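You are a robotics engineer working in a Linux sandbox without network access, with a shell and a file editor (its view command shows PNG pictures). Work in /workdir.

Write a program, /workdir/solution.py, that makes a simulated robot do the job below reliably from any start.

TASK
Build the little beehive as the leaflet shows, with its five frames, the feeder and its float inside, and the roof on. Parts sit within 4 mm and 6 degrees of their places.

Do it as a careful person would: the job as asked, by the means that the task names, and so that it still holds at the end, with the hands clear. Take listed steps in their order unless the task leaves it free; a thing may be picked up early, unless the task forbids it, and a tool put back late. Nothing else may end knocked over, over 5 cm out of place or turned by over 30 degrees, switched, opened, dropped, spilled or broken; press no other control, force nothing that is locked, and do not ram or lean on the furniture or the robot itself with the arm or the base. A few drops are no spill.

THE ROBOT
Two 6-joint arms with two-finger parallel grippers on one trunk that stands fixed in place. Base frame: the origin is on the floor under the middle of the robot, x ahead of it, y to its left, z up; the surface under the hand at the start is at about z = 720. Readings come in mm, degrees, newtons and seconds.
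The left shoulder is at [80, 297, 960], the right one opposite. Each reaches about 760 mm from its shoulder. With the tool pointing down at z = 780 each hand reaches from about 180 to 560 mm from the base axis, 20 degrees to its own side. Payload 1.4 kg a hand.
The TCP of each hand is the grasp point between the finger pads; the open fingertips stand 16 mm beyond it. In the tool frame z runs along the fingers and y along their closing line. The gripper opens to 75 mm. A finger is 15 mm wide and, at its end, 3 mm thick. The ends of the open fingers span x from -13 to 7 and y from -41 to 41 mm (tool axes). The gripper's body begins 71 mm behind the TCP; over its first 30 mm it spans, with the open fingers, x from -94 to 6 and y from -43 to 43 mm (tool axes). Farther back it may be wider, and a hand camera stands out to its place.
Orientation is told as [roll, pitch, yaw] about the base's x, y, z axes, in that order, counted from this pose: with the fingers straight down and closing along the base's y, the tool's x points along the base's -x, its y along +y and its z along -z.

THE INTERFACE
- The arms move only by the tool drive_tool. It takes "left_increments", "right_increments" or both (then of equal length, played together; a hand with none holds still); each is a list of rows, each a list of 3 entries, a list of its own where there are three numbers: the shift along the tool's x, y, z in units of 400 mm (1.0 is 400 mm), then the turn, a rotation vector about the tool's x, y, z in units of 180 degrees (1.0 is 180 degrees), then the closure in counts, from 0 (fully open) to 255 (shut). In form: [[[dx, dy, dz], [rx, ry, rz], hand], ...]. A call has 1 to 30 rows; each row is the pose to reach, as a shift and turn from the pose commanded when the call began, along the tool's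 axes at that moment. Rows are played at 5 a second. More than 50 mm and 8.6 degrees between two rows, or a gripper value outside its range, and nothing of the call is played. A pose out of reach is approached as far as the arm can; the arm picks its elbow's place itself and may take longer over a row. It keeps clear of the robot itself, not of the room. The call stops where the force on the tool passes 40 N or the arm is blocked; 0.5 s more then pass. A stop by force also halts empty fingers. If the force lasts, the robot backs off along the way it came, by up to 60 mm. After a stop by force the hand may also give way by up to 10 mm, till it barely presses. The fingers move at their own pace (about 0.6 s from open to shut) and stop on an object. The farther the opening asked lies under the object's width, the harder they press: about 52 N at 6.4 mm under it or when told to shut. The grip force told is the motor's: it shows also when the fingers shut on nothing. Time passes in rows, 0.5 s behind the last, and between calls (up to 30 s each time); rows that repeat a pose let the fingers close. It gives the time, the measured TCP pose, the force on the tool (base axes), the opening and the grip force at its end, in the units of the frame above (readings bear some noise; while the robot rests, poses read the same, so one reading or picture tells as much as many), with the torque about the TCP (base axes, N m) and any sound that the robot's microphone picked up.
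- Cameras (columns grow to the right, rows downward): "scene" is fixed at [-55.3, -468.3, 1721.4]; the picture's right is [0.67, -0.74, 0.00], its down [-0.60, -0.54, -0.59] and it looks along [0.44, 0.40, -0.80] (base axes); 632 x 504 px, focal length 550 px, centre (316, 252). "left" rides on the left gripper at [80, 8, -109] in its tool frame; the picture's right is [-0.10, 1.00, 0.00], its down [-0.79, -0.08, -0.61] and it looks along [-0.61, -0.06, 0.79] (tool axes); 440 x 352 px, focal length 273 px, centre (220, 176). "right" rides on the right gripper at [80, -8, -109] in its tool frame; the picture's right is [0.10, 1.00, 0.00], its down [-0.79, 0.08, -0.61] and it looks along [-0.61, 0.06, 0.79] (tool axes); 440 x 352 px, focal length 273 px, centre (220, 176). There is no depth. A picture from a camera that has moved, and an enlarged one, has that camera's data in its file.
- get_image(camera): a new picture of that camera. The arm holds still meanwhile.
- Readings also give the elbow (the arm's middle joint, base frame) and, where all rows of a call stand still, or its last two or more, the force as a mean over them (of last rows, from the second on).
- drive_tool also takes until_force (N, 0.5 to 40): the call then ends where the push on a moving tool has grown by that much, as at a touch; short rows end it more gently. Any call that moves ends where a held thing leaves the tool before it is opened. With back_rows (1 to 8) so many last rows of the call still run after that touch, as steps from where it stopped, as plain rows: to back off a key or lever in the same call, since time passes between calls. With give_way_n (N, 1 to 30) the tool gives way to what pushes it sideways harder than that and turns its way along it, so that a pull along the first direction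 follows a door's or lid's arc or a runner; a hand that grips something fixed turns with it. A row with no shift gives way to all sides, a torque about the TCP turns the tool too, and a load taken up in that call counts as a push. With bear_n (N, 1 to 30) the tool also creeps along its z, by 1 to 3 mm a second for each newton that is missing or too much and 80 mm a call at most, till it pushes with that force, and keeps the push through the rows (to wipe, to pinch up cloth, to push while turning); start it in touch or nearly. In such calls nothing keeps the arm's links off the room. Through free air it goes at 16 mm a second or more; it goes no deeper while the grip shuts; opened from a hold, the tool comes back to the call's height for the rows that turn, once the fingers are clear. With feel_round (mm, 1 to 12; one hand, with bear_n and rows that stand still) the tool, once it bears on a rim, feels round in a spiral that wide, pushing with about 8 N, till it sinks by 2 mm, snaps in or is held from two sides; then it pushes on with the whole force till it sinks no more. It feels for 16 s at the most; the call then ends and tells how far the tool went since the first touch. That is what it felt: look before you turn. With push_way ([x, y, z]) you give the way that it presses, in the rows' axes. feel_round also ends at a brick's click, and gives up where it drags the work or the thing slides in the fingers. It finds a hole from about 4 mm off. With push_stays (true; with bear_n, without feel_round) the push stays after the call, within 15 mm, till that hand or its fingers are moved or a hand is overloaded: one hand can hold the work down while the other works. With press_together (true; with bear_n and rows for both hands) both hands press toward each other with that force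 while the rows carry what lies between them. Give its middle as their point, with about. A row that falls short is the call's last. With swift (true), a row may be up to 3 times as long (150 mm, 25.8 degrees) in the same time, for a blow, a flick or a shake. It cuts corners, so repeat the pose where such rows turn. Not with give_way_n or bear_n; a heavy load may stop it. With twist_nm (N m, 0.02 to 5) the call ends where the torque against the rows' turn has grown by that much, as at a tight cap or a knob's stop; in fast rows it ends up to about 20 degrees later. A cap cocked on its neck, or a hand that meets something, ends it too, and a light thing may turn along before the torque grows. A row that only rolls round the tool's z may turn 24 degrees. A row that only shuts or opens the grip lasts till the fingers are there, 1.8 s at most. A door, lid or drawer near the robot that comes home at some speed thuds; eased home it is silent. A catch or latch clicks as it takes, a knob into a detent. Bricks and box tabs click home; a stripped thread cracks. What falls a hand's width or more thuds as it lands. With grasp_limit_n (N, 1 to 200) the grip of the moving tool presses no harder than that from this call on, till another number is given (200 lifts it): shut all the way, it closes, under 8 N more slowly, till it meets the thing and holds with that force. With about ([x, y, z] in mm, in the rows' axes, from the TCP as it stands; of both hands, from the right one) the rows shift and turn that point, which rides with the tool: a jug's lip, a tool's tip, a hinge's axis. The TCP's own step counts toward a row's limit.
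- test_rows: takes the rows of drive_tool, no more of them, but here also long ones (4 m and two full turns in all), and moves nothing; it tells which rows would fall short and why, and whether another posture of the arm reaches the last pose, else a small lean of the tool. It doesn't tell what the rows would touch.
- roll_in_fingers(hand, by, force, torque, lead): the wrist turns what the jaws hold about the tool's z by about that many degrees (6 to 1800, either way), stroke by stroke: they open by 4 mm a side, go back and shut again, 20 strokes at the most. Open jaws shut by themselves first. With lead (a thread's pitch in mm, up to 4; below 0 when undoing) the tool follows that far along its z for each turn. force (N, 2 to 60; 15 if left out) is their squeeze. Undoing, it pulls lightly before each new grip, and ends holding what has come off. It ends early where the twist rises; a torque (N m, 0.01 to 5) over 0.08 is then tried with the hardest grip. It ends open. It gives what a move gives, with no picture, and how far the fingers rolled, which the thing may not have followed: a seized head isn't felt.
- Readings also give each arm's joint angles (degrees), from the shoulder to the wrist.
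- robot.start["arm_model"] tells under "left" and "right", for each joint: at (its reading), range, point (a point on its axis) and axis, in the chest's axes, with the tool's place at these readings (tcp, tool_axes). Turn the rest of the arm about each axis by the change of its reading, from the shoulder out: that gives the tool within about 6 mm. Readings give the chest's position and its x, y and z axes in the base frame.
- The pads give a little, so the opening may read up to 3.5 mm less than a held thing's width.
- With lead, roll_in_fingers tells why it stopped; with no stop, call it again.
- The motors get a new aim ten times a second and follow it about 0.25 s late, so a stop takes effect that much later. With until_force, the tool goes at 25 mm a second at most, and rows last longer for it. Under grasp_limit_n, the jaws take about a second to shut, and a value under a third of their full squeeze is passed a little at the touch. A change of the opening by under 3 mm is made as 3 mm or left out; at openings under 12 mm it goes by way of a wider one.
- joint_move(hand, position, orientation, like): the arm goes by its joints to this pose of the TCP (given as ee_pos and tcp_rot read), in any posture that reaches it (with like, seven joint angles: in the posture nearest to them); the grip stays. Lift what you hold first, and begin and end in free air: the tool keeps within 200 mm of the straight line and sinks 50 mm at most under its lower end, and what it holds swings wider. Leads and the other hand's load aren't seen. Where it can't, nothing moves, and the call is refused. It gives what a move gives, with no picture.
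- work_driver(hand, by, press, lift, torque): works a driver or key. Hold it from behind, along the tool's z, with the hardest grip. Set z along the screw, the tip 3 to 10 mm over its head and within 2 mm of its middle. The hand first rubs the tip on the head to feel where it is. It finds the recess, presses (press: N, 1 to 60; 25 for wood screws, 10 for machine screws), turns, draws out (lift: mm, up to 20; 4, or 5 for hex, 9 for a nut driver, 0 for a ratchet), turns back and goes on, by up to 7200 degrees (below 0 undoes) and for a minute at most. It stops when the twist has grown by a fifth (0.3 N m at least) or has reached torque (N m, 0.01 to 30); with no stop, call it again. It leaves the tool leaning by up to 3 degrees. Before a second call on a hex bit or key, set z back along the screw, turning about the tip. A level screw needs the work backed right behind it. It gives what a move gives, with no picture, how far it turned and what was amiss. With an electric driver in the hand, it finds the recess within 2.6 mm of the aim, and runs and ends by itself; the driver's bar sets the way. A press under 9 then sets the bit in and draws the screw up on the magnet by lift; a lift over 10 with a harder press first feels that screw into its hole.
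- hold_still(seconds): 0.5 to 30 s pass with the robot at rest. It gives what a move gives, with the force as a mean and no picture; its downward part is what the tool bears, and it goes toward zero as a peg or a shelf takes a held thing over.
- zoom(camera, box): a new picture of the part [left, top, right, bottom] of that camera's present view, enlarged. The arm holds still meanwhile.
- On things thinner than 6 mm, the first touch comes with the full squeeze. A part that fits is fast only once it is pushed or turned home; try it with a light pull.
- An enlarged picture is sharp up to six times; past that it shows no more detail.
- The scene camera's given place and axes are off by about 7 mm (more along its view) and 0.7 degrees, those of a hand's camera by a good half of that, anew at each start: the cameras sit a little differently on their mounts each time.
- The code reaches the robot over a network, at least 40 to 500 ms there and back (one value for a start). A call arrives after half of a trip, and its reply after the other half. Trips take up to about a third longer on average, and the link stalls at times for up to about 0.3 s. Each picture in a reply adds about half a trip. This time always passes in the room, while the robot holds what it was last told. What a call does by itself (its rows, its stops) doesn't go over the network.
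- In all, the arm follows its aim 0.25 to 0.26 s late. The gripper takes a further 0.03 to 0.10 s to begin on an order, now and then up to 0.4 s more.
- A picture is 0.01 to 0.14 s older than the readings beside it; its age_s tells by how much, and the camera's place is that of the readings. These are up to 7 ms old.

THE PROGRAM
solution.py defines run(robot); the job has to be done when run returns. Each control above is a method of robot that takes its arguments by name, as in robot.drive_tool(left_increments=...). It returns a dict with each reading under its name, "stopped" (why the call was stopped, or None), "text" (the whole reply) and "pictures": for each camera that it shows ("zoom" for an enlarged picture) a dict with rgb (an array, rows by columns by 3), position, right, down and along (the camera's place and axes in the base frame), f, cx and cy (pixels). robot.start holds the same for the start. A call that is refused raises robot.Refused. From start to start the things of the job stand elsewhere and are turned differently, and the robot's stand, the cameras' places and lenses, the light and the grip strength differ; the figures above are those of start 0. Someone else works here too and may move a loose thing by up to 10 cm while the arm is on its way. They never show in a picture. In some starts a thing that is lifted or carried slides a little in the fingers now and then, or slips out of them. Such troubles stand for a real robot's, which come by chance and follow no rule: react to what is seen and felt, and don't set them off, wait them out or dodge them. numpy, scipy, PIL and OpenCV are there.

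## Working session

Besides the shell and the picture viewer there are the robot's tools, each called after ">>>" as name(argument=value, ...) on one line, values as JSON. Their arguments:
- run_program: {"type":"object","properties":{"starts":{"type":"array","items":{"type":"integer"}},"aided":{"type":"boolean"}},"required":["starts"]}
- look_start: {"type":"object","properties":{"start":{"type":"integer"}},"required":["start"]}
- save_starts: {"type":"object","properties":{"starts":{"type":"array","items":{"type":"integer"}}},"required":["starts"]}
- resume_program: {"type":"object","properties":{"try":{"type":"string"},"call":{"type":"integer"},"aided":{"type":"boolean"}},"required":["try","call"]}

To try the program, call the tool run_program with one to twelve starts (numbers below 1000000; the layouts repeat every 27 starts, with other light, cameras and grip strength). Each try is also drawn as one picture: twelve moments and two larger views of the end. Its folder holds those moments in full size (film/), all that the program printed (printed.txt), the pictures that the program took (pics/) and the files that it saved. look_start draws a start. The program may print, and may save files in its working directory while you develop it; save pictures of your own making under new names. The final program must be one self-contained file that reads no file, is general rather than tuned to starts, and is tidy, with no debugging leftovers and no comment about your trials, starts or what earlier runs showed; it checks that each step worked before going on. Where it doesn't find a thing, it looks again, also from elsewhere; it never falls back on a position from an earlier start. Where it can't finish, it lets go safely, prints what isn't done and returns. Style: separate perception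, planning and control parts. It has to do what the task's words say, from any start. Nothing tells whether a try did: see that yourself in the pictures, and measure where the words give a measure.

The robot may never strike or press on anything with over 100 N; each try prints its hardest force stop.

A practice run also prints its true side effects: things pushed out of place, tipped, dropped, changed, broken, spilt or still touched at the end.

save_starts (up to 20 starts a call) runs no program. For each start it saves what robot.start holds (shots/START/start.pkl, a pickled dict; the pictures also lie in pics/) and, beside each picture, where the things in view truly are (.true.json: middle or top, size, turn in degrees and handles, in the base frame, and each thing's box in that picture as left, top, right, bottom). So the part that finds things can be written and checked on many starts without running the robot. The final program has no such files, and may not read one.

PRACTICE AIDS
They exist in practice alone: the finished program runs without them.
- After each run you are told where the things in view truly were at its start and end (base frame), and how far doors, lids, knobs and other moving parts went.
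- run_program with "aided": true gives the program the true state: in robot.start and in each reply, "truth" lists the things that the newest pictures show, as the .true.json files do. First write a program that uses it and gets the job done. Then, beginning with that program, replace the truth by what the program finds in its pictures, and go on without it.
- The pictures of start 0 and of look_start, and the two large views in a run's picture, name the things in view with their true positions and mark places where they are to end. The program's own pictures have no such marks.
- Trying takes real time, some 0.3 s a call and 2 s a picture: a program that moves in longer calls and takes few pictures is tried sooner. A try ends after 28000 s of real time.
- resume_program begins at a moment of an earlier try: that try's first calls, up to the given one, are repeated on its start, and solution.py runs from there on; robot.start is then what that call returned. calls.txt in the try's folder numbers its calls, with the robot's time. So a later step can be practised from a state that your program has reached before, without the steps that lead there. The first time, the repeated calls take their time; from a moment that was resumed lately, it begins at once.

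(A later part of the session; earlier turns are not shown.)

```bash
cd /workdir; cat src/m1_base.py src/m2_shapes.py
```

```text
"""Builds the little beehive with two arms.

Parts of this file, in order: geometry, the kit's shapes, perception (belief, tracking, search),
planning, control, and the job itself. Units are mm, degrees (radians in twists) and seconds.
"""
import functools
import itertools

import cv2
import numpy as np
from scipy import sparse
from scipy.sparse import csgraph

# ======================================================================================
# Geometry: poses are 4x4 matrices, twists are (shift, rotation vector)
# ======================================================================================

TABLE = 720.0
SIDES = ("left", "right")
DEG = np.pi / 180


def step(twist):
    T = np.eye(4)
    T[:3, :3] = cv2.Rodrigues(np.array(twist[3:], float))[0]
    T[:3, 3] = twist[:3]
    return T


def twist_of(T):
    R = T[:3, :3]
    axis = np.array([R[2, 1] - R[1, 2], R[0, 2] - R[2, 0], R[1, 0] - R[0, 1]]) / 2
    if np.trace(R) < 2.999:
        axis = cv2.Rodrigues(np.ascontiguousarray(R))[0].ravel()
    return np.r_[T[:3, 3], axis]


def shift(x=0.0, y=0.0, z=0.0):
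    T = np.eye(4)
    T[:3, 3] = x, y, z
    return T


def turn(axis, degrees):
    """Turn about the axis 'x', 'y' or 'z'; an array of angles gives an array of poses."""
    i, j = {"x": (1, 2), "y": (2, 0), "z": (0, 1)}[axis]
    angle = np.asarray(degrees, float) * DEG
    T = np.tile(np.eye(4), angle.shape + (1, 1))
    T[..., i, i] = T[..., j, j] = np.cos(angle)
    T[..., j, i] = np.sin(angle)
    T[..., i, j] = -np.sin(angle)
    return T


def inv(T):
    out = np.eye(4)
    out[:3, :3] = T[:3, :3].T
    out[:3, 3] = -T[:3, 3] @ T[:3, :3]
    return out


def moved(T, points):
    return np.asarray(points, float) @ T[:3, :3].T + T[:3, 3]


def adjoint(T):
    """Takes a twist in the axes of T to one in the base frame."""
    R, (x, y, z) = T[:3, :3], T[:3, 3]
    A = np.zeros((6, 6))
    A[:3, :3] = A[3:, 3:] = R
    A[:3, 3:] = np.array([[0, -z, y], [z, 0, -x], [-y, x, 0]]) @ R
    return A


def gap(A, B):
    """Distance (mm) and angle (degrees) between two poses."""
    twist = twist_of(inv(A) @ B)
    return np.linalg.norm(twist[:3]), np.linalg.norm(twist[3:]) / DEG


def between(A, B, mm, degrees):
    """Poses on the straight way from A (left out) to B, in steps of at most this size."""
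    distance, angle = gap(A, B)
    count = max(1, int(np.ceil(max(distance / mm, angle / degrees))))
    twist = twist_of(inv(A) @ B)
    return [A @ step(twist * k / count) for k in range(1, count + 1)]


def yaw_of(T):
    return np.arctan2(T[1, 0], T[0, 0]) / DEG


def on_table(x, y, yaw=0.0):
    """A pose on the table; arrays give an array of poses."""
    T = turn("z", yaw)
    T[..., 0, 3], T[..., 1, 3], T[..., 2, 3] = x, y, TABLE
    return T


def lifted(T, height):
    return shift(0, 0, height) @ T


DOWN = turn("y", 180)


def pose_from_reading(position, rpy):
    return shift(*position) @ turn("z", rpy[2]) @ turn("y", rpy[1]) @ turn("x", rpy[0]) @ DOWN


# The arm: each joint as (offset from the one before, axis); the fingers lie beside the roll axis.
UPPER_ARM, FOREARM, ELBOW_OFFSET, WRIST, HAND, HAND_OFFSET = 264.0, 245.0, 60.0, 73.9, 166.5, 44.0
JOINTS = (((0, 0, 0), "z"), ((20, 0, 0), "y"), ((0, 0, UPPER_ARM), "y"),
          ((-ELBOW_OFFSET, 0, FOREARM), "y"), ((0, 0, WRIST), "x"), ((0, 0, 0), "z"))
SHOULDER = {"left": np.array([60.0, 300.0, 960.0]), "right": np.array([60.0, -300.0, 960.0])}
JOINT_LOW = np.array([-110.0, -88.0, 26.0, -88.0, -88.0, -118.0])
JOINT_HIGH = np.array([110.0, 118.0, 175.0, 88.0, 88.0, 118.0])


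def link_poses(base, angles):
    """The poses of the six links and, last, of the tool."""
    poses = [base]
    for (offset, axis), angle in zip(JOINTS, angles):
        poses.append(poses[-1] @ shift(*offset) @ turn(axis, angle))
    return poses[1:] + [poses[-1] @ shift(HAND_OFFSET, 0, HAND)]


def tool_at(side, angles):
    return link_poses(shift(*SHOULDER[side]), angles)[-1]


def joint_angles(side, tool):
    """Joint angles for one tool pose or many; the arm is stretched toward what is out of reach."""
    across, fingers, position = (np.moveaxis(tool[..., :3, k], -1, 0) for k in (0, 2, 3))
    x, y, z = (position[k] - HAND * fingers[k] - HAND_OFFSET * across[k] - SHOULDER[side][k] for k in range(3))
    pan = np.arctan2(y, x)
    cos, sin = np.cos(pan), np.sin(pan)
    swing = np.arcsin(np.clip(sin * fingers[0] - cos * fingers[1], -1, 1))
    pitch = np.arctan2(cos * fingers[0] + sin * fingers[1], fingers[2]) % (2 * np.pi)
    out = np.hypot(x, y) - JOINTS[1][0][0] - WRIST * np.sin(pitch)
    up = z - WRIST * np.cos(pitch)
    lower = np.hypot(FOREARM, ELBOW_OFFSET)
    bend = np.arccos(np.clip((out ** 2 + up ** 2 - UPPER_ARM ** 2 - lower ** 2) / (2 * UPPER_ARM * lower), -1, 1))
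    lift = np.arctan2(out, up) - np.arctan2(lower * np.sin(bend), UPPER_ARM + lower * np.cos(bend))
    elbow = bend + np.arctan2(ELBOW_OFFSET, FOREARM)
    radial, sideways = cos * across[0] + sin * across[1], cos * across[1] - sin * across[0]
    roll = np.arctan2(np.cos(swing) * sideways + np.sin(swing) * (np.sin(pitch) * radial + np.cos(pitch) * across[2]),
                      np.cos(pitch) * radial - np.sin(pitch) * across[2])
    return np.stack([pan, lift, elbow, pitch - lift - elbow, swing, roll], -1) / DEG


def slack(angles):
    """How many degrees the tightest joint has left; the elbow's last ones count half, as they add little reach."""
    return np.minimum((angles - JOINT_LOW) * [1, 1, 0.5, 1, 1, 1], JOINT_HIGH - angles).min(-1)
from m1_base import *

# ======================================================================================
# Shapes of the kit and of the robot: unions of boxes. A part's origin is the middle of its
# foot, x runs along it, z is up. The hive's front is its -y side.
# ======================================================================================

# Colour of a top and of a side face as (red - green, blue - green, brightness), all logarithmic
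# and counted from the table's colour, and the spread of the first two.
MATERIALS = {
    "table": ((0, 0, 0), (0, 0, -0.5), 0.045),
    "white": ((-0.04, 0.03, 0.33), (0, -0.02, -0.22), 0.05),
    "blue": ((-0.35, 0.34, -0.19), (-0.28, 0.30, -0.67), 0.08),
    "wood": ((0.31, -0.23, -0.35), (0.34, -0.28, -0.72), 0.06),
    "pine": ((0.15, -0.35, 0.07), (0.19, -0.39, -0.54), 0.065),
    "cork": ((0.21, -0.31, 0.0), (0.24, -0.35, -0.55), 0.065),
    "comb": ((0.33, -0.84, -1.0), (0.33, -0.84, -1.3), 0.16),
    "green": ((-0.63, -0.36, -0.26), (-0.49, -0.38, -1.04), 0.11),
    "felt": ((-0.26, -0.11, -0.41), (-0.25, -0.11, -0.56), 0.055),
    "red": ((0.74, -0.05, -0.25), (0.75, -0.09, -0.65), 0.11),
    "steel": ((-0.05, 0.08, 0.1), (0.10, -0.07, -0.7), 0.13),
    "robot": ((-0.05, 0.09, -0.8), (-0.05, 0.09, -1.1), 0.07),
}
MATERIAL = {name: k for k, name in enumerate(MATERIALS)}
COLOUR = np.array([m[:2] for m in MATERIALS.values()], np.float32)
COLOUR_SPREAD = np.array([m[2] for m in MATERIALS.values()], np.float32)
SAMPLE_STEP = 1.5


class Shape:
    """Boxes, and samples of the edges that a camera can see on them."""

    def __init__(self, boxes, lines=None):
        corners = np.array([b[:3] for b in boxes], float)
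        self.low, self.high = corners.min(2), corners.max(2)
        self.material = np.array([MATERIAL[b[3]] for b in boxes])
        self.bounds = np.array([self.low.min(0), self.high.max(0)])
        self.middle = self.bounds.mean(0)
        self.corners = np.array(list(itertools.product(*self.bounds.T)))
        runs = list(self._box_edges()) if lines is None else [self._line(*line) for line in lines]
        runs = [run for run in runs if len(run[0])]
        self.points = np.concatenate([run[0] for run in runs] + [np.zeros((0, 3))])
        self.along = np.concatenate([np.tile(run[1], (len(run[0]), 1)) for run in runs] + [np.zeros((0, 3))])
        self.edge = np.repeat(np.arange(len(runs)), [len(run[0]) for run in runs]).astype(int)

    @staticmethod
    def _line(a, b):
        a, b = np.array(a, float), np.array(b, float)
        length = np.linalg.norm(b - a)
        count = max(1, round(length / SAMPLE_STEP))
        return a + np.outer((np.arange(count) + 0.5) / count, b - a), (b - a) / length

    def _box_edges(self):
        """The stretches of the boxes' edges where the surface of the union bends."""
        for low, high in zip(self.low, self.high):
            for axis, su, sv in itertools.product(range(3), (-1, 1), (-1, 1)):
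                u, v = np.eye(3)[(axis + 1) % 3] * su, np.eye(3)[(axis + 2) % 3] * sv
                start = np.where(u + v > 0, high, low)
                points, along = self._line(start, np.where(np.arange(3) == axis, high, start))
                beside, other, across = (self.distance(points + 0.05 * d) <= 0 for d in (u - v, v - u, u + v))
                convex, concave = ~(beside | other | across), across & (beside != other)
                rounding = 0.15 * (u + v) * convex[:, None]
                yield (points - rounding)[convex | concave], along

    def distance(self, points):
        """Distance of points from the shape, below zero inside."""
        out = np.maximum(self.low - points[:, None], points[:, None] - self.high)
        return (np.linalg.norm(np.maximum(out, 0), axis=2) + np.minimum(out.max(2), 0)).min(1)


def block(half_x, half_y, z, material):
    return [((-half_x, half_x), (-half_y, half_y), z, material)]


def mirrored(boxes, axes):
    for axis in axes:
        k = "xy".index(axis)
        boxes = boxes + [b[:k] + ((-b[k][0], -b[k][1]),) + b[k + 1:] for b in boxes]
    return boxes


def ring(radius, z, sides=24):
    rim = moved_ring(radius, z, sides)
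    return list(zip(rim, np.roll(rim, 1, axis=0)))


def moved_ring(radius, z, sides):
    return turn("z", np.arange(sides) * 360 / sides)[:, :3] @ [radius, 0, z, 1]


def disc(radius, z, material):
    return [b for a in np.arange(9, 90, 12) * DEG for b in block(radius * np.cos(a), radius * np.sin(a), z, material)]


FLOOR_TOP, POST_TOP, WALL_HEIGHT = 14.7, 129.7, 115.0
END_WALL_X, LONG_WALL_Y, SLOT_Y = 106.3, 76.3, 12.05
LEDGE_TOP, SLOT_BOTTOM, NOTCH_BOTTOM, LUG_BOTTOM = 87.9, 78.2, 20.0, 85.5


def floor_boxes():
    z = (FLOOR_TOP, POST_TOP)
    post = [((101.3, 117), (71.3, 87), z, "wood"), ((95.4, 101.3), (81.7, 87), z, "wood"),
            ((111.7, 117), (65.4, 71.3), z, "wood"), ((95.4, 100.7), (65.4, 70.7), z, "wood")]
    holder = [((40.6, 47.9), (-101, -83.5), (FLOOR_TOP, 30.3), "wood"),
              ((34.3, 40.6), (-101, -95.9), (FLOOR_TOP, 30.3), "wood")]
    landing = [((-70, 70), (-125.2, -87), (0, FLOOR_TOP), "wood")]
    return block(117, 87, (0, FLOOR_TOP), "wood") + landing + mirrored(post, "xy") + mirrored(holder, "x")


def long_wall_boxes(material):
    z = (68.5, LEDGE_TOP)
    ledge = [((-92.5, 92.5), (-9.9, -5), z, "pine"), ((-92.5, 92.5), (-18, -14.2), z, "pine"),
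             ((-90.7, 90.7), (-14.2, -9.9), (z[0], SLOT_BOTTOM), "pine")]
    return block(99, 5, (0, WALL_HEIGHT), material) + ledge + mirrored([((90.7, 92.5), (-14.2, -9.9), z, "pine")], "x")


def runner_boxes():
    teeth = [((max(-90, x - 7.2), min(90, x + 7.2)), (-1.9, 1.9), (NOTCH_BOTTOM, 30), "steel") for x in range(-90, 91, 30)]
    return block(90, 1.9, (0, NOTCH_BOTTOM), "steel") + teeth


SHAPES = {
    "floor": Shape(floor_boxes()),
    "end wall": Shape(block(69, 5, (0, WALL_HEIGHT), "white")),
    "back wall": Shape(long_wall_boxes("white")),
    "front wall": Shape(long_wall_boxes("blue")),
    "entrance block": Shape(block(40, 6, (8.6, 30), "red") + mirrored([((10.2, 40), (-6, 6), (0, 8.6), "red")], "x")),
    "runner": Shape(runner_boxes()),
    "frame": Shape(block(69, 7, (LUG_BOTTOM, 93), "pine") + block(48, 1.5, (0, LUG_BOTTOM), "comb")
                   + mirrored([((48, 55), (-10, 10), (0, 84.6), "pine")], "x")),
    "feeder": Shape(block(52, 8, (0, 3), "green") + mirrored([((-55, 55), (8, 11), (0, 93), "green")], "y")
                    + mirrored([((52, 55), (-8, 8), (0, 93), "green"), ((55, 69), (-7, 7), (LUG_BOTTOM, 93), "green")], "x")),
    "float": Shape(block(48, 6, (0, 12), "pine")),
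    "crown board": Shape(block(116, 86, (6, 11.3), "pine") + mirrored([((43.2, 56.8), (-60, 60), (11.3, 28), "wood")], "x")),
    "cork": Shape(disc(17, (12, 24), "cork") + disc(12, (0, 12), "cork"), ring(17, 24) + ring(17, 12)),
    "roof": Shape(block(127, 97, (0, 50), "felt") + block(83.5, 8.6, (50, 68), "wood")),
    "wall rack": Shape([((-113, 113), (-13.7, 141.3), (0, 35.5), "wood")]),
    "runner rack": Shape([((-104, 104), (-10.5, 44), (0, 17.5), "wood")]),
    "frame rack": Shape([((-69, 69), (-220.4, 18.7), (0, 17.3), "wood")]),
}

# How far a part strays in its seat (standard deviations: mm along, and degrees about, its axes).
PLAY = {
    "end wall": ((1.2, 0.3, 0.1), (0.25, 0.1, 0.2)), "back wall": ((1.2, 0.3, 0.1), (0.25, 0.1, 0.2)),
    "front wall": ((1.2, 0.3, 0.1), (0.25, 0.1, 0.2)), "entrance block": ((0.5, 0.9, 0.1), (0.5, 0.1, 0.8)),
    "runner": ((0.4, 0.15, 0.15), (0.7, 0.1, 0.1)), "frame": ((1.4, 0.6, 0.2), (0.4, 0.1, 0.5)),
    "feeder": ((1.4, 0.6, 0.2), (0.4, 0.1, 0.5)), "float": ((2.5, 1.2, 1), (0.5, 0.5, 1)),
    "crown board": ((1, 1, 0.2), (0.1, 0.1, 0.5)), "cork": ((0.7, 0.7, 0.5), (0.5, 0.5, 0.5)), "roof": ((2, 2, 0.5), (0.2, 0.2, 1)),
}

# What stands in each rack: name, kind and the place of its slot.
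RACKS = {
    "wall rack": [("back wall", "back wall", 0), ("front wall", "front wall", 53.1),
                  ("end wall 1", "end wall", 90.3), ("end wall 2", "end wall", 127.4)],
    "runner rack": [("runner 1", "runner", 0), ("runner 2", "runner", 33)],
    "frame rack": [(f"frame {k + 1}", "frame", -40.05 * k) for k in range(5)] + [("feeder", "feeder", -200.25)],
}
RACK_SEAT = 8.0
# Counted from the runner rack: the bench's front edge, and the space that is left to the leaflet and the props.
BENCH_FRONT = -250.0
BACKDROP = Shape([((125 + 0.45 * z, 600), (-560, 60), (z, z + 50), "table") for z in range(0, 300, 50)]
                 + [((230, 600), (-900, -560), (0, 300), "table")], [])
SMALL = ("entrance block", "float", "cork")
LOOSE = ("floor", "roof", "crown board") + SMALL
KIND = {name: kind for slots in RACKS.values() for name, kind, _ in slots} | {name: name for name in LOOSE}


def finger_thickness(height):
    return 3.2 + 0.21 * height if height < 28 else min(30.0, 9.1 + 0.5 * (height - 28))


def finger_shape(sign):
    """A finger in tool axes, counted from its pad: a stack of boxes, with its straight edges as lines."""
    heights = (0, 2, 4, 7, 10, 14, 18, 23, 28, 35, 43, 52, 61, 75, 87)
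    boxes = [((-6.5 - 0.95 * (a + b) / 2 if b <= 61 else -94, 6.5), (0, sign * finger_thickness((a + b) / 2)),
              (16 - b, 16 - a), "robot") for a, b in zip(heights, heights[1:])]
    return Shape(boxes, [])


FINGERS = {sign: finger_shape(sign) for sign in (-1, 1)}
PALM = Shape([((-94, 9), (-44, 44), (-105, -62), "robot"), ((-80, -8), (-36, 36), (-200, -105), "robot"),
              ((-150, -80), (-36, 36), (-200, -130), "robot"), ((-14, 72), (-10, 10), (-136, -116), "robot"),
              ((68, 102), (-24, 24), (-138, -103), "robot")], [])
LINKS = {1: Shape([((-40, 40), (-45, 45), (-45, UPPER_ARM + 40), "robot")], []),
         2: Shape([((-100, 35), (-45, 45), (-40, 60), "robot"), ((-92, -28), (-36, 36), (60, FOREARM + 35), "robot")], []),
         3: Shape([((-45, 45), (-45, 45), (-35, WRIST + 35), "robot")], [])}
TRUNK = Shape([((-80, 161), (-428, 428), (796, 860), "robot"), ((-72, -18), (-27, 27), (860, 1500), "robot")]
              + mirrored([((10, 110), (250, 350), (860, 1000), "robot")], "y"), [])


def hand_shapes(tool, opening):
    return [(PALM, tool)] + [(FINGERS[sign], tool @ shift(0, sign * opening / 2, 0)) for sign in (-1, 1)]
```

```bash
cd /workdir; cat src/m3_belief.py src/m4_track.py
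```

```text
from m2_shapes import *

# ======================================================================================
# Perception 1: the belief. One Kalman filter holds the poses of all things and cameras and
# the errors of both arms, so that every picture improves all of them.
# ======================================================================================


def spread(mm, degrees):
    """Standard deviations of a twist; each argument is one number or three."""
    return np.r_[np.broadcast_to(mm, 3), np.broadcast_to(degrees, 3) * DEG]


class Node:
    """A pose that is counted from a parent: another node, an arm's tool, or the base frame (None)."""

    def __init__(self, name, shape, parent, local, index):
        self.name, self.shape, self.parent, self.local, self.index = name, shape, parent, local, index
        self.lost = False

    @property
    def pose(self):
        return self.local if self.parent is None else self.parent.pose @ self.local

    @property
    def middle(self):
        return moved(self.pose, self.shape.middle)

    @property
    def corners(self):
        return moved(self.pose, self.shape.corners)

    @property
    def line(self):
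        """This node and the nodes that it rides on."""
        return [self] + (self.parent.line if isinstance(self.parent, Node) else [])

    def jacobian(self, size):
        J = np.zeros((6, size)) if self.parent is None else self.parent.jacobian(size)
        J[:, self.index] += adjoint(self.pose)
        return J


class ArmModel:
    """Where an arm truly is, given its reading: offsets, sag and backlash of its joints."""

    # Rows: fixed offset, sag under the hand's weight, backlash, and a rest that changes as the arm moves.
    EXPECTED = np.array([[0] * 6, [0, 0.4, 0, 1.5, 2.0, 1.0], [0, 0, 0, 0.1, 0.1, 0.05], [0] * 6])
    SPREAD = np.array([[2.0] * 6, [0, 0.8, 0.8, 1.2, 1.5, 1.5], [0, 0.05, 0.05, 0.08, 0.08, 0.08], [0.11] + [0.08] * 5])
    PAN_PLAY = 0.16
    HAND_MASS_AT = (-40, 0, -110)
    USUAL_LEVERS = np.array([0, 1.3, 1.1, 0.25, 0, 0])

    def __init__(self, belief, side, reading, mount):
        self.side, self.name = side, side
        self.base = belief.add_node(side + " base", None, None, shift(*SHOULDER[side]), spread(5, 1.0))
        self.errors, self.index = self.EXPECTED.copy(), belief.add_states(self.SPREAD.ravel())
        self.mount = mount
        self.camera = belief.add_node(side + " camera", None, self, mount, spread(3, 0.4))
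        self.reading, self.opening = reading, 75.0
        self.refresh()

    def refresh(self):
        angles = joint_angles(self.side, self.reading)
        self.levers = self._levers(angles)
        self.links = link_poses(self.base.pose, angles + (self.levers * self.errors).sum(0))
        self.pose = self.links[-1]

    def _levers(self, angles):
        """How much each kind of error counts in each joint in this posture."""
        links = link_poses(np.eye(4), angles)
        mass = moved(links[-1], self.HAND_MASS_AT)
        torque = np.array([(mass - T[:3, 3])[:2] @ T[1::-1, "xyz".index(axis)].dot(np.diag([1, -1])) for T, (_, axis) in zip(links, JOINTS)])
        return np.array([np.ones(6), torque / 300, np.tanh(torque / 3), np.ones(6)])

    def _true_angles(self, tools):
        return joint_angles(self.side, shift(*SHOULDER[self.side]) @ inv(self.base.pose) @ np.asarray(tools))

    def command_for(self, tool):
        """The reading at which the tool truly stands at this pose."""
        angles = true = self._true_angles(tool)
        for _ in range(2):
            angles = true - (self._levers(angles) * self.errors).sum(0)
        return tool_at(self.side, angles)

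    def slack(self, tools):
        """How many degrees the tightest joint has left at one true tool pose or many."""
        true = self._true_angles(tools)
        return np.minimum(slack(true - self.errors[0] - self.USUAL_LEVERS * self.errors[1]), slack(true) + 3)

    def jacobian(self, size):
        J = self.base.jacobian(size)
        axes = np.array([adjoint(T)[:, 3 + "xyz".index(axis)] for T, (_, axis) in zip(self.links, JOINTS)]).T
        J[:, self.index] += np.tile(axes, 4) * self.levers.ravel() * DEG
        return J

    def shapes(self):
        return hand_shapes(self.pose, self.opening) + [(shape, self.links[k]) for k, shape in LINKS.items()]


def camera_pose(picture):
    T = shift(*picture["position"])
    u, _, v = np.linalg.svd(np.array([picture["right"], picture["down"], picture["along"]]).T)
    T[:3, :3] = u @ v
    return T


def tool_reading(reply, side):
    return pose_from_reading(reply[side + "_ee_pos"], reply[side + "_tcp_rot"])


class Belief:
    IN_RACK = spread((0.7, 0.3, 0.2), (0.3, 0.05, 0.1))

    def __init__(self, start):
        self.cov = np.zeros((0, 0))
        self.nodes, self.things, self.arms = [], {}, {}
        pictures = start["pictures"]
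        self.cameras = {"scene": self.add_node("scene camera", None, None, camera_pose(pictures["scene"]), spread(6, 0.6))}
        for side in SIDES:
            reading = tool_reading(start, side)
            self.arms[side] = ArmModel(self, side, reading, inv(reading) @ camera_pose(pictures[side]))
            self.cameras[side] = self.arms[side].camera
        for name in (*RACKS, *LOOSE):
            root = self.things[name] = self.add_node(name, SHAPES[name], None, np.eye(4), np.zeros(6))
            root.lost = True
            for part, kind, y in RACKS.get(name, ()):
                self.things[part] = self.add_node(part, SHAPES[kind], root, shift(0, y, RACK_SEAT), self.IN_RACK)

    def add_states(self, deviations):
        old = len(self.cov)
        self.cov = np.pad(self.cov, (0, len(deviations)))
        self.cov[old:, old:] = np.diag(np.square(deviations))
        return slice(old, len(self.cov))

    def add_node(self, name, shape, parent, local, deviations):
        self.nodes.append(Node(name, shape, parent, local, self.add_states(deviations)))
        return self.nodes[-1]

    def known(self):
        return [thing for thing in self.things.values() if not any(node.lost for node in thing.line)]

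    def family(self, thing):
        """The thing and all that rides on it."""
        return [other for other in self.things.values() if thing in other.line]

    def put(self, thing, parent, local, deviations):
        """Sets a thing at a new pose, forgetting what was known of it."""
        thing.parent, thing.local, thing.lost = parent, local, False
        self.cov[thing.index] = self.cov[:, thing.index] = 0
        self.loosen(thing, deviations)

    def lose(self, thing):
        thing.lost = True

    def seat(self, thing, parent, place, play):
        """The thing sits in a place (the parent's axes) that leaves it this much play."""
        off = twist_of(inv(parent.pose @ place) @ thing.pose)
        self.put(thing, parent, place @ step(np.clip(off, -play, play)), play)

    def loosen(self, node, deviations, frame=np.eye(4)):
        """The node may have moved by this much along and about a frame that is given in its own axes."""
        A = adjoint(frame)
        self.cov[node.index, node.index] += A @ np.diag(np.square(deviations)) @ A.T

    def attach(self, thing, parent):
        """From now on the thing moves with this parent."""
        size, pose = len(self.cov), thing.pose
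        F = np.eye(size)
        F[thing.index] = adjoint(inv(pose)) @ (thing.jacobian(size) - (0 if parent is None else parent.jacobian(size)))
        self.cov = F @ self.cov @ F.T
        thing.parent, thing.local = parent, pose if parent is None else inv(parent.pose) @ pose

    def correct(self, change):
        for node in self.nodes:
            node.local = node.local @ step(change[node.index])
        for arm in self.arms.values():
            arm.errors = arm.errors + change[arm.index].reshape(4, 6)
            arm.refresh()

    def snapshot(self):
        return (self.cov.copy(), [(node.parent, node.local, node.lost) for node in self.nodes],
                [arm.errors.copy() for arm in self.arms.values()])

    def restore(self, snapshot):
        self.cov = snapshot[0].copy()
        for node, state in zip(self.nodes, snapshot[1]):
            node.parent, node.local, node.lost = state
        for arm, errors in zip(self.arms.values(), snapshot[2]):
            arm.errors = errors.copy()
            arm.refresh()

    def arm_moved(self, side, readings, opening, slow, jolt):
        """Follows an arm through these readings; jolt (degrees) is what a contact or a load may add."""
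        arm = self.arms[side]
        travel = np.diff(joint_angles(side, np.array([arm.reading, *readings])), axis=0)
        keep = np.exp(-np.abs(travel).sum(0) / 15 - 0.03 * (0.5 + np.abs(travel).sum()))
        play = arm.errors[3, 0]
        for pan in travel[:, 0]:
            play = np.clip(play - pan, -arm.PAN_PLAY, arm.PAN_PLAY)
        keep[0] = 0.8 * np.exp(-np.abs(travel[:, 0]).sum() / 0.4)
        arm.errors[3] *= keep
        arm.errors[3, 0] = 0.8 * play if slow else 0.0
        rest = slice(arm.index.stop - 6, arm.index.stop)
        self.cov[rest] *= keep[:, None]
        self.cov[:, rest] *= keep
        self.cov[rest, rest] += np.diag(arm.SPREAD[3] ** 2 * (1 - keep ** 2) + jolt ** 2)
        arm.reading, arm.opening = readings[-1], opening
        arm.refresh()

    def observe(self, thing, other, expected, deviations, frame=np.eye(4)):
        """The thing is known to stand so, counted from the other node; an infinite deviation says nothing."""
        size, known = len(self.cov), np.isfinite(deviations)
        A = adjoint(inv(frame))[known]
        D = A @ adjoint(inv(thing.pose)) @ (thing.jacobian(size) - other.jacobian(size))
        gain = self.cov @ D.T @ np.linalg.inv(D @ self.cov @ D.T + np.diag(deviations[known] ** 2))
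        self.correct(gain @ A @ twist_of(inv(thing.pose) @ other.pose @ expected))
        self.cov -= gain @ D @ self.cov
        self.cov = (self.cov + self.cov.T) / 2

    def doubt(self, thing, other):
        """Largest standard deviation (mm) of the thing's corners as seen from the other node."""
        size = len(self.cov)
        D = adjoint(inv(thing.pose)) @ (thing.jacobian(size) - other.jacobian(size))
        A = np.array([adjoint(shift(*-corner))[:3] for corner in thing.shape.corners]) @ D
        return float(np.sqrt(np.einsum("cin,nm,cim->ci", A, self.cov, A, optimize=True).max()))

    def robot_shapes(self):
        return [(TRUNK, np.eye(4))] + [part for arm in self.arms.values() for part in arm.shapes()]
from m3_belief import *

# ======================================================================================
# Perception 2: tracking. The shapes' edges are laid over a picture, matched to edges of the
# right colours, and the belief is corrected by what is left between them.
# ======================================================================================


def colour_features(rgb):
    r, g, b = np.moveaxis(np.log(rgb.astype(np.float32) + 12), -1, 0)
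    return np.stack([r - g, b - g, (r + g + b) / 3], -1)


def sample(image, uv):
    flat = (uv.reshape(len(uv), -1, 2) - 0.5).astype(np.float32)
    values = cv2.remap(image, flat[..., 0], flat[..., 1], cv2.INTER_LINEAR, borderMode=cv2.BORDER_REPLICATE)
    return values.reshape(uv.shape[:-1] + image.shape[2:])


def cast(shapes, origin, rays):
    """For each ray: how far it gets, which shape it hits (-1: none), the material, and 1 if a side face."""
    depth = np.where(rays[:, 2] < -1e-3, (TABLE - 2 - origin[2]) / np.minimum(rays[:, 2], -1e-3), 1e5)
    owner, material, side = np.full(len(rays), -1), np.zeros(len(rays), int), np.zeros(len(rays), int)
    for k, (shape, T) in enumerate(shapes):
        start, inverse = (origin - T[:3, 3]) @ T[:3, :3], 1 / (T[:3, :3].T @ rays.T + 1e-12)
        a, b = (shape.bounds - start)[..., None] * inverse
        leave = np.maximum(a, b).min(0)
        near = np.nonzero((np.minimum(a, b).max(0) < np.minimum(leave, depth)) & (leave > 0))[0]
        if not len(near):
            continue
        a, b = ((corner - start).T[..., None] * inverse[:, None, near] for corner in (shape.low, shape.high))
        enter = np.minimum(a, b)
        reach = enter.max(0)
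        reach[(reach > np.maximum(a, b).min(0)) | (reach < 0)] = 1e9
        box, column = reach.argmin(0), np.arange(len(near))
        closer = reach[box, column] < depth[near]
        hit, box, column = near[closer], box[closer], column[closer]
        depth[hit], owner[hit], material[hit] = reach[box, column], k, shape.material[box]
        side[hit] = np.abs(T[2, enter[:, box, column].argmax(0)]) < 0.6
    return depth, owner, material, side


class Picture:
    """A picture with its camera, which may be shrunk for coarse work."""

    def __init__(self, camera, rgb, focal, centre, table_colour):
        self.camera, self.rgb, self.focal, self.centre = camera, rgb, focal, np.array(centre, float)
        self.size = np.array(rgb.shape[1::-1])
        self.table_colour = table_colour
        self.smooth = cv2.GaussianBlur(rgb.astype(np.float32), (0, 0), 0.7)

    def shrunk(self, factor):
        width, height = self.size // factor
        small = cv2.resize(self.rgb[:height * factor, :width * factor], (width, height), interpolation=cv2.INTER_AREA)
        return self if factor == 1 else Picture(self.camera, small, self.focal / factor, self.centre / factor, self.table_colour)

    def colours(self, uv):
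        return colour_features(sample(self.smooth, uv)) - self.table_colour

    def project(self, points):
        local = moved(inv(self.camera.pose), points)
        depth = np.maximum(local[..., 2], 1e-3)
        return self.centre + self.focal * local[..., :2] / depth[..., None], depth

    def inside(self, uv, margin=0):
        return ((uv > margin) & (uv < self.size - margin)).all(-1)

    def rays(self, uv):
        """Rays through pixels, scaled so that the way along them is the depth."""
        return np.c_[(uv - self.centre) / self.focal, np.ones(len(uv))] @ self.camera.pose[:3, :3].T

    def cast(self, shapes, uv):
        return cast(shapes, self.camera.pose[:3, 3], self.rays(uv))

    def pixels(self, spacing, low=(0, 0), high=None):
        high = self.size if high is None else high
        return np.stack(np.meshgrid(*(np.arange(a + spacing / 2, b, spacing) for a, b in zip(low, high))), -1)


def colour_misfit(colours, material, side):
    """Squared distance in hue from a material, in units of its spread, which is wider in the shade.

    Gloss changes how rich a colour shows, so some of that is forgiven.
    """
    expected = COLOUR[material, side]
    hue = expected[..., :2]
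    richness = np.clip((colours[..., :2] * hue).sum(-1) / ((hue ** 2).sum(-1) + 1e-6), 0.9, 1.35)
    shade = 1 + 1.6 * np.maximum(np.minimum(expected[..., 2], -0.5) - 0.15 - colours[..., 2], 0)
    return ((colours[..., :2] - richness[..., None] * hue) ** 2).sum(-1) / (COLOUR_SPREAD[material] * shade) ** 2


class Edges:
    """The edge samples that should show in a picture, and the edges found across each of them."""

    SPACING, ASIDE, REACH = 5.0, 1.8, 13

    def __init__(self, picture, things, shapes):
        self.picture = picture
        columns = [self._samples(k, thing) for k, thing in enumerate(things)]
        self.thing, self.edge, self.points, self.uv, self.depth, self.normal = (np.concatenate(c) for c in zip(*columns))
        self.keep(picture.cast(shapes, self.uv)[0] > self.depth - 1.2)
        sides = [picture.cast(shapes, self.uv + sign * self.ASIDE * self.normal) for sign in (-1, 1)]
        owner, self.material, self.side = (np.stack([s[k] for s in sides], 1) for k in (1, 2, 3))
        contrast = np.diff(COLOUR[self.material, self.side], axis=1)[:, 0]
        self.keep((owner == self.thing[:, None]).any(1) & (self.material != MATERIAL["robot"]).all(1)
                  & ((np.abs(contrast).max(1) > 0.12) | (owner < 0).any(1)))
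        if len(self.uv):
            self._find_candidates()

    def keep(self, mask):
        for name, value in vars(self).items():
            if isinstance(value, np.ndarray):
                setattr(self, name, value[mask])

    def _samples(self, k, thing):
        shape, T = thing.shape, thing.pose
        points = moved(T, shape.points)
        uv, depth = self.picture.project(points)
        along = self.picture.project(points + SAMPLE_STEP * shape.along @ T[:3, :3].T)[0] - uv
        length = np.linalg.norm(along, axis=1) + 1e-9
        shown = (depth > 30) & self.picture.inside(uv, 5) & (points[:, 2] > TABLE + 2)
        chosen = shown & (np.diff(np.cumsum(np.minimum(length, self.SPACING) * shown) // self.SPACING, prepend=0) > 0)
        normal = (along / length[:, None])[:, ::-1] * [1, -1]
        return np.full(chosen.sum(), k), (shape.edge + 1000 * k)[chosen], points[chosen], uv[chosen], depth[chosen], normal[chosen]

    def _find_candidates(self):
        """Across each sample: where the picture has edges, and how well the colours on both sides fit."""
        across = np.arange(-self.REACH - 2, self.REACH + 2.1, 0.5)
        along = self.normal[:, ::-1] * [-1, 1]
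        uv = self.uv[:, None] + across[:, None] * self.normal[:, None]
        profile = sum(sample(self.picture.smooth, uv + d * along[:, None]) for d in (-1.5, 0, 1.5)) / 3
        slope = np.linalg.norm(profile[:, 2:] - profile[:, :-2], axis=2)
        before, middle, after = slope[:, 2:-4], slope[:, 3:-3], slope[:, 4:-2]
        strength = middle / (profile[:, 4:-4].mean(2) + 25)
        peak = (middle > before) & (middle >= after) & (strength > 0.025)
        self.offsets = across[4:-4] + 0.25 * (before - after) / np.minimum(before - 2 * middle + after, -1e-6) * peak
        colours = colour_features(profile) - self.picture.table_colour
        both = colours[:, :-8], colours[:, 8:]
        fit = peak * np.minimum(strength / 0.07, 1)
        for k, colour in enumerate(both):
            material, side = self.material[:, k, None], self.side[:, k, None]
            fit = fit * np.maximum(np.exp(-colour_misfit(colour, material, side) / 5), np.where(material == 0, 0.3, 0.01))
        expected = np.diff(COLOUR[self.material, self.side][..., 2], axis=1)
        self.fit = fit * np.maximum(np.exp(-((both[1] - both[0])[..., 2] - expected) ** 2 / 0.5), 0.15)

    def gradient(self):
        """How each sample moves across its edge (pixels) with a twist of its thing in the base frame."""
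        C, picture = self.picture.camera.pose, self.picture
        local = np.c_[self.normal * picture.focal, -((self.uv - picture.centre) * self.normal).sum(1)]
        way = local / self.depth[:, None] @ C[:3, :3].T
        return np.c_[way, np.cross(self.points, way)]

    def match(self, expected, window):
        """The likeliest offset of each sample's edge near the expected one, and the trust in it."""
        weights = self.fit * np.exp(-0.5 * ((self.offsets - expected[:, None]) / window[:, None]) ** 2)
        total = weights.sum(1)
        return (weights * self.offsets).sum(1) / (total + 1e-9), total / (total + 0.06)


class Fit:
    """Corrects the belief by one picture: from a shrunk one and wide windows, where it is vague, down to the full one."""

    def __init__(self, belief, picture, ignored=()):
        self.belief, self.picture, self.things = belief, picture, belief.known()
        self.others = belief.robot_shapes()
        self.trust = np.array([thing not in ignored for thing in self.things])
        self.change, self.gain = np.zeros(len(belief.cov)), None
        self.found, self.count = np.zeros((2, len(self.things)))
        widest = np.inf
        for _ in range(6 if self.things else 0):
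            reach = min(widest, self._vagueness())
            factor = int(np.clip(np.ceil(reach / 6), 1, 4))
            last = reach < 1.6 and self.gain is not None
            self._round(picture.shrunk(factor), reach / factor)
            widest = min(reach / 2.2, 1.5 if factor == 1 else 6.0 * (factor - 1))
            if last or self.gain is None:
                break
        if self.gain is not None:
            D, K = self.gain
            B = belief.cov @ D.T
            belief.cov -= B @ ((K + K.T) / 2) @ B.T

    def _linearise(self):
        size = len(self.change)
        camera = self.picture.camera.jacobian(size)
        D = np.concatenate([thing.jacobian(size) - camera for thing in self.things])
        return D, D @ self.belief.cov @ D.T

    def _vagueness(self):
        """Standard deviation (pixels) of where the vaguest thing in view shows."""
        D, S = self._linearise()
        worst = 0.0
        for k, thing in enumerate(self.things):
            middle = thing.middle
            uv, depth = self.picture.project(middle)
            if self.picture.inside(uv, -60) and depth > 30:
                A = self.picture.camera.pose[:3, :2].T @ adjoint(shift(*-middle))[:3] * self.picture.focal / depth
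                worst = max(worst, np.sqrt(np.diag(A @ S[6 * k:6 * k + 6, 6 * k:6 * k + 6] @ A.T).max()))
        return 1.5 * worst + 1

    def _round(self, picture, widest):
        edges = Edges(picture, self.things, [(thing.shape, thing.pose) for thing in self.things] + self.others)
        self.count = np.bincount(edges.thing, minlength=len(self.things))
        if len(edges.uv) < 6:
            return
        D, S = self._linearise()
        A = np.zeros((len(edges.uv), len(D)))
        np.put_along_axis(A, 6 * edges.thing[:, None] + np.arange(6), edges.gradient(), 1)
        window = np.clip(1.5 * np.sqrt(np.maximum(((A @ S) * A).sum(1), 0)) + 1, 1, min(widest, 7))
        shared = (0.25 ** 2 + (0.12 * picture.focal / edges.depth) ** 2) / 2
        done, twists = D @ self.change, np.zeros(len(D))
        for _ in range(9):
            offsets, matched = edges.match(A @ twists, window)
            variance = np.maximum(window, 0.7) ** 2 / 2 + np.bincount(edges.edge, matched)[edges.edge] * shared
            weights = self.trust[edges.thing] * matched / variance
            H = A.T @ (A * weights[:, None])
            inverse = np.linalg.inv(np.eye(len(D)) + H @ S)
            pull = inverse @ (A.T @ (weights * offsets) + H @ done)
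            twists = S @ pull - done
            window = np.maximum(window * 0.76, 0.75)
        self.found = np.bincount(edges.thing, edges.match(A @ twists, np.maximum(window, 0.9))[1], len(self.things))
        change = self.belief.cov @ (D.T @ pull)
        self.belief.correct(change - self.change)
        self.change, self.gain = change, (D, inverse @ H)


class Sight:
    """What some fitted pictures show."""

    def __init__(self, fits):
        self.fits = fits

    def seen(self, things):
        """The share of these things' edge samples that found an edge, and how many there were."""
        chosen = [(fit.found[k], fit.count[k]) for fit in self.fits for k, thing in enumerate(fit.things) if thing in things]
        found, count = np.sum(chosen + [(0, 0)], axis=0)
        return found / max(count, 1), count

    def shows(self, things):
        share, count = self.seen(things)
        return count >= 10 and share >= 0.5

    def denies(self, things):
        share, count = self.seen(things)
        return count >= 10 and share < 0.5
```

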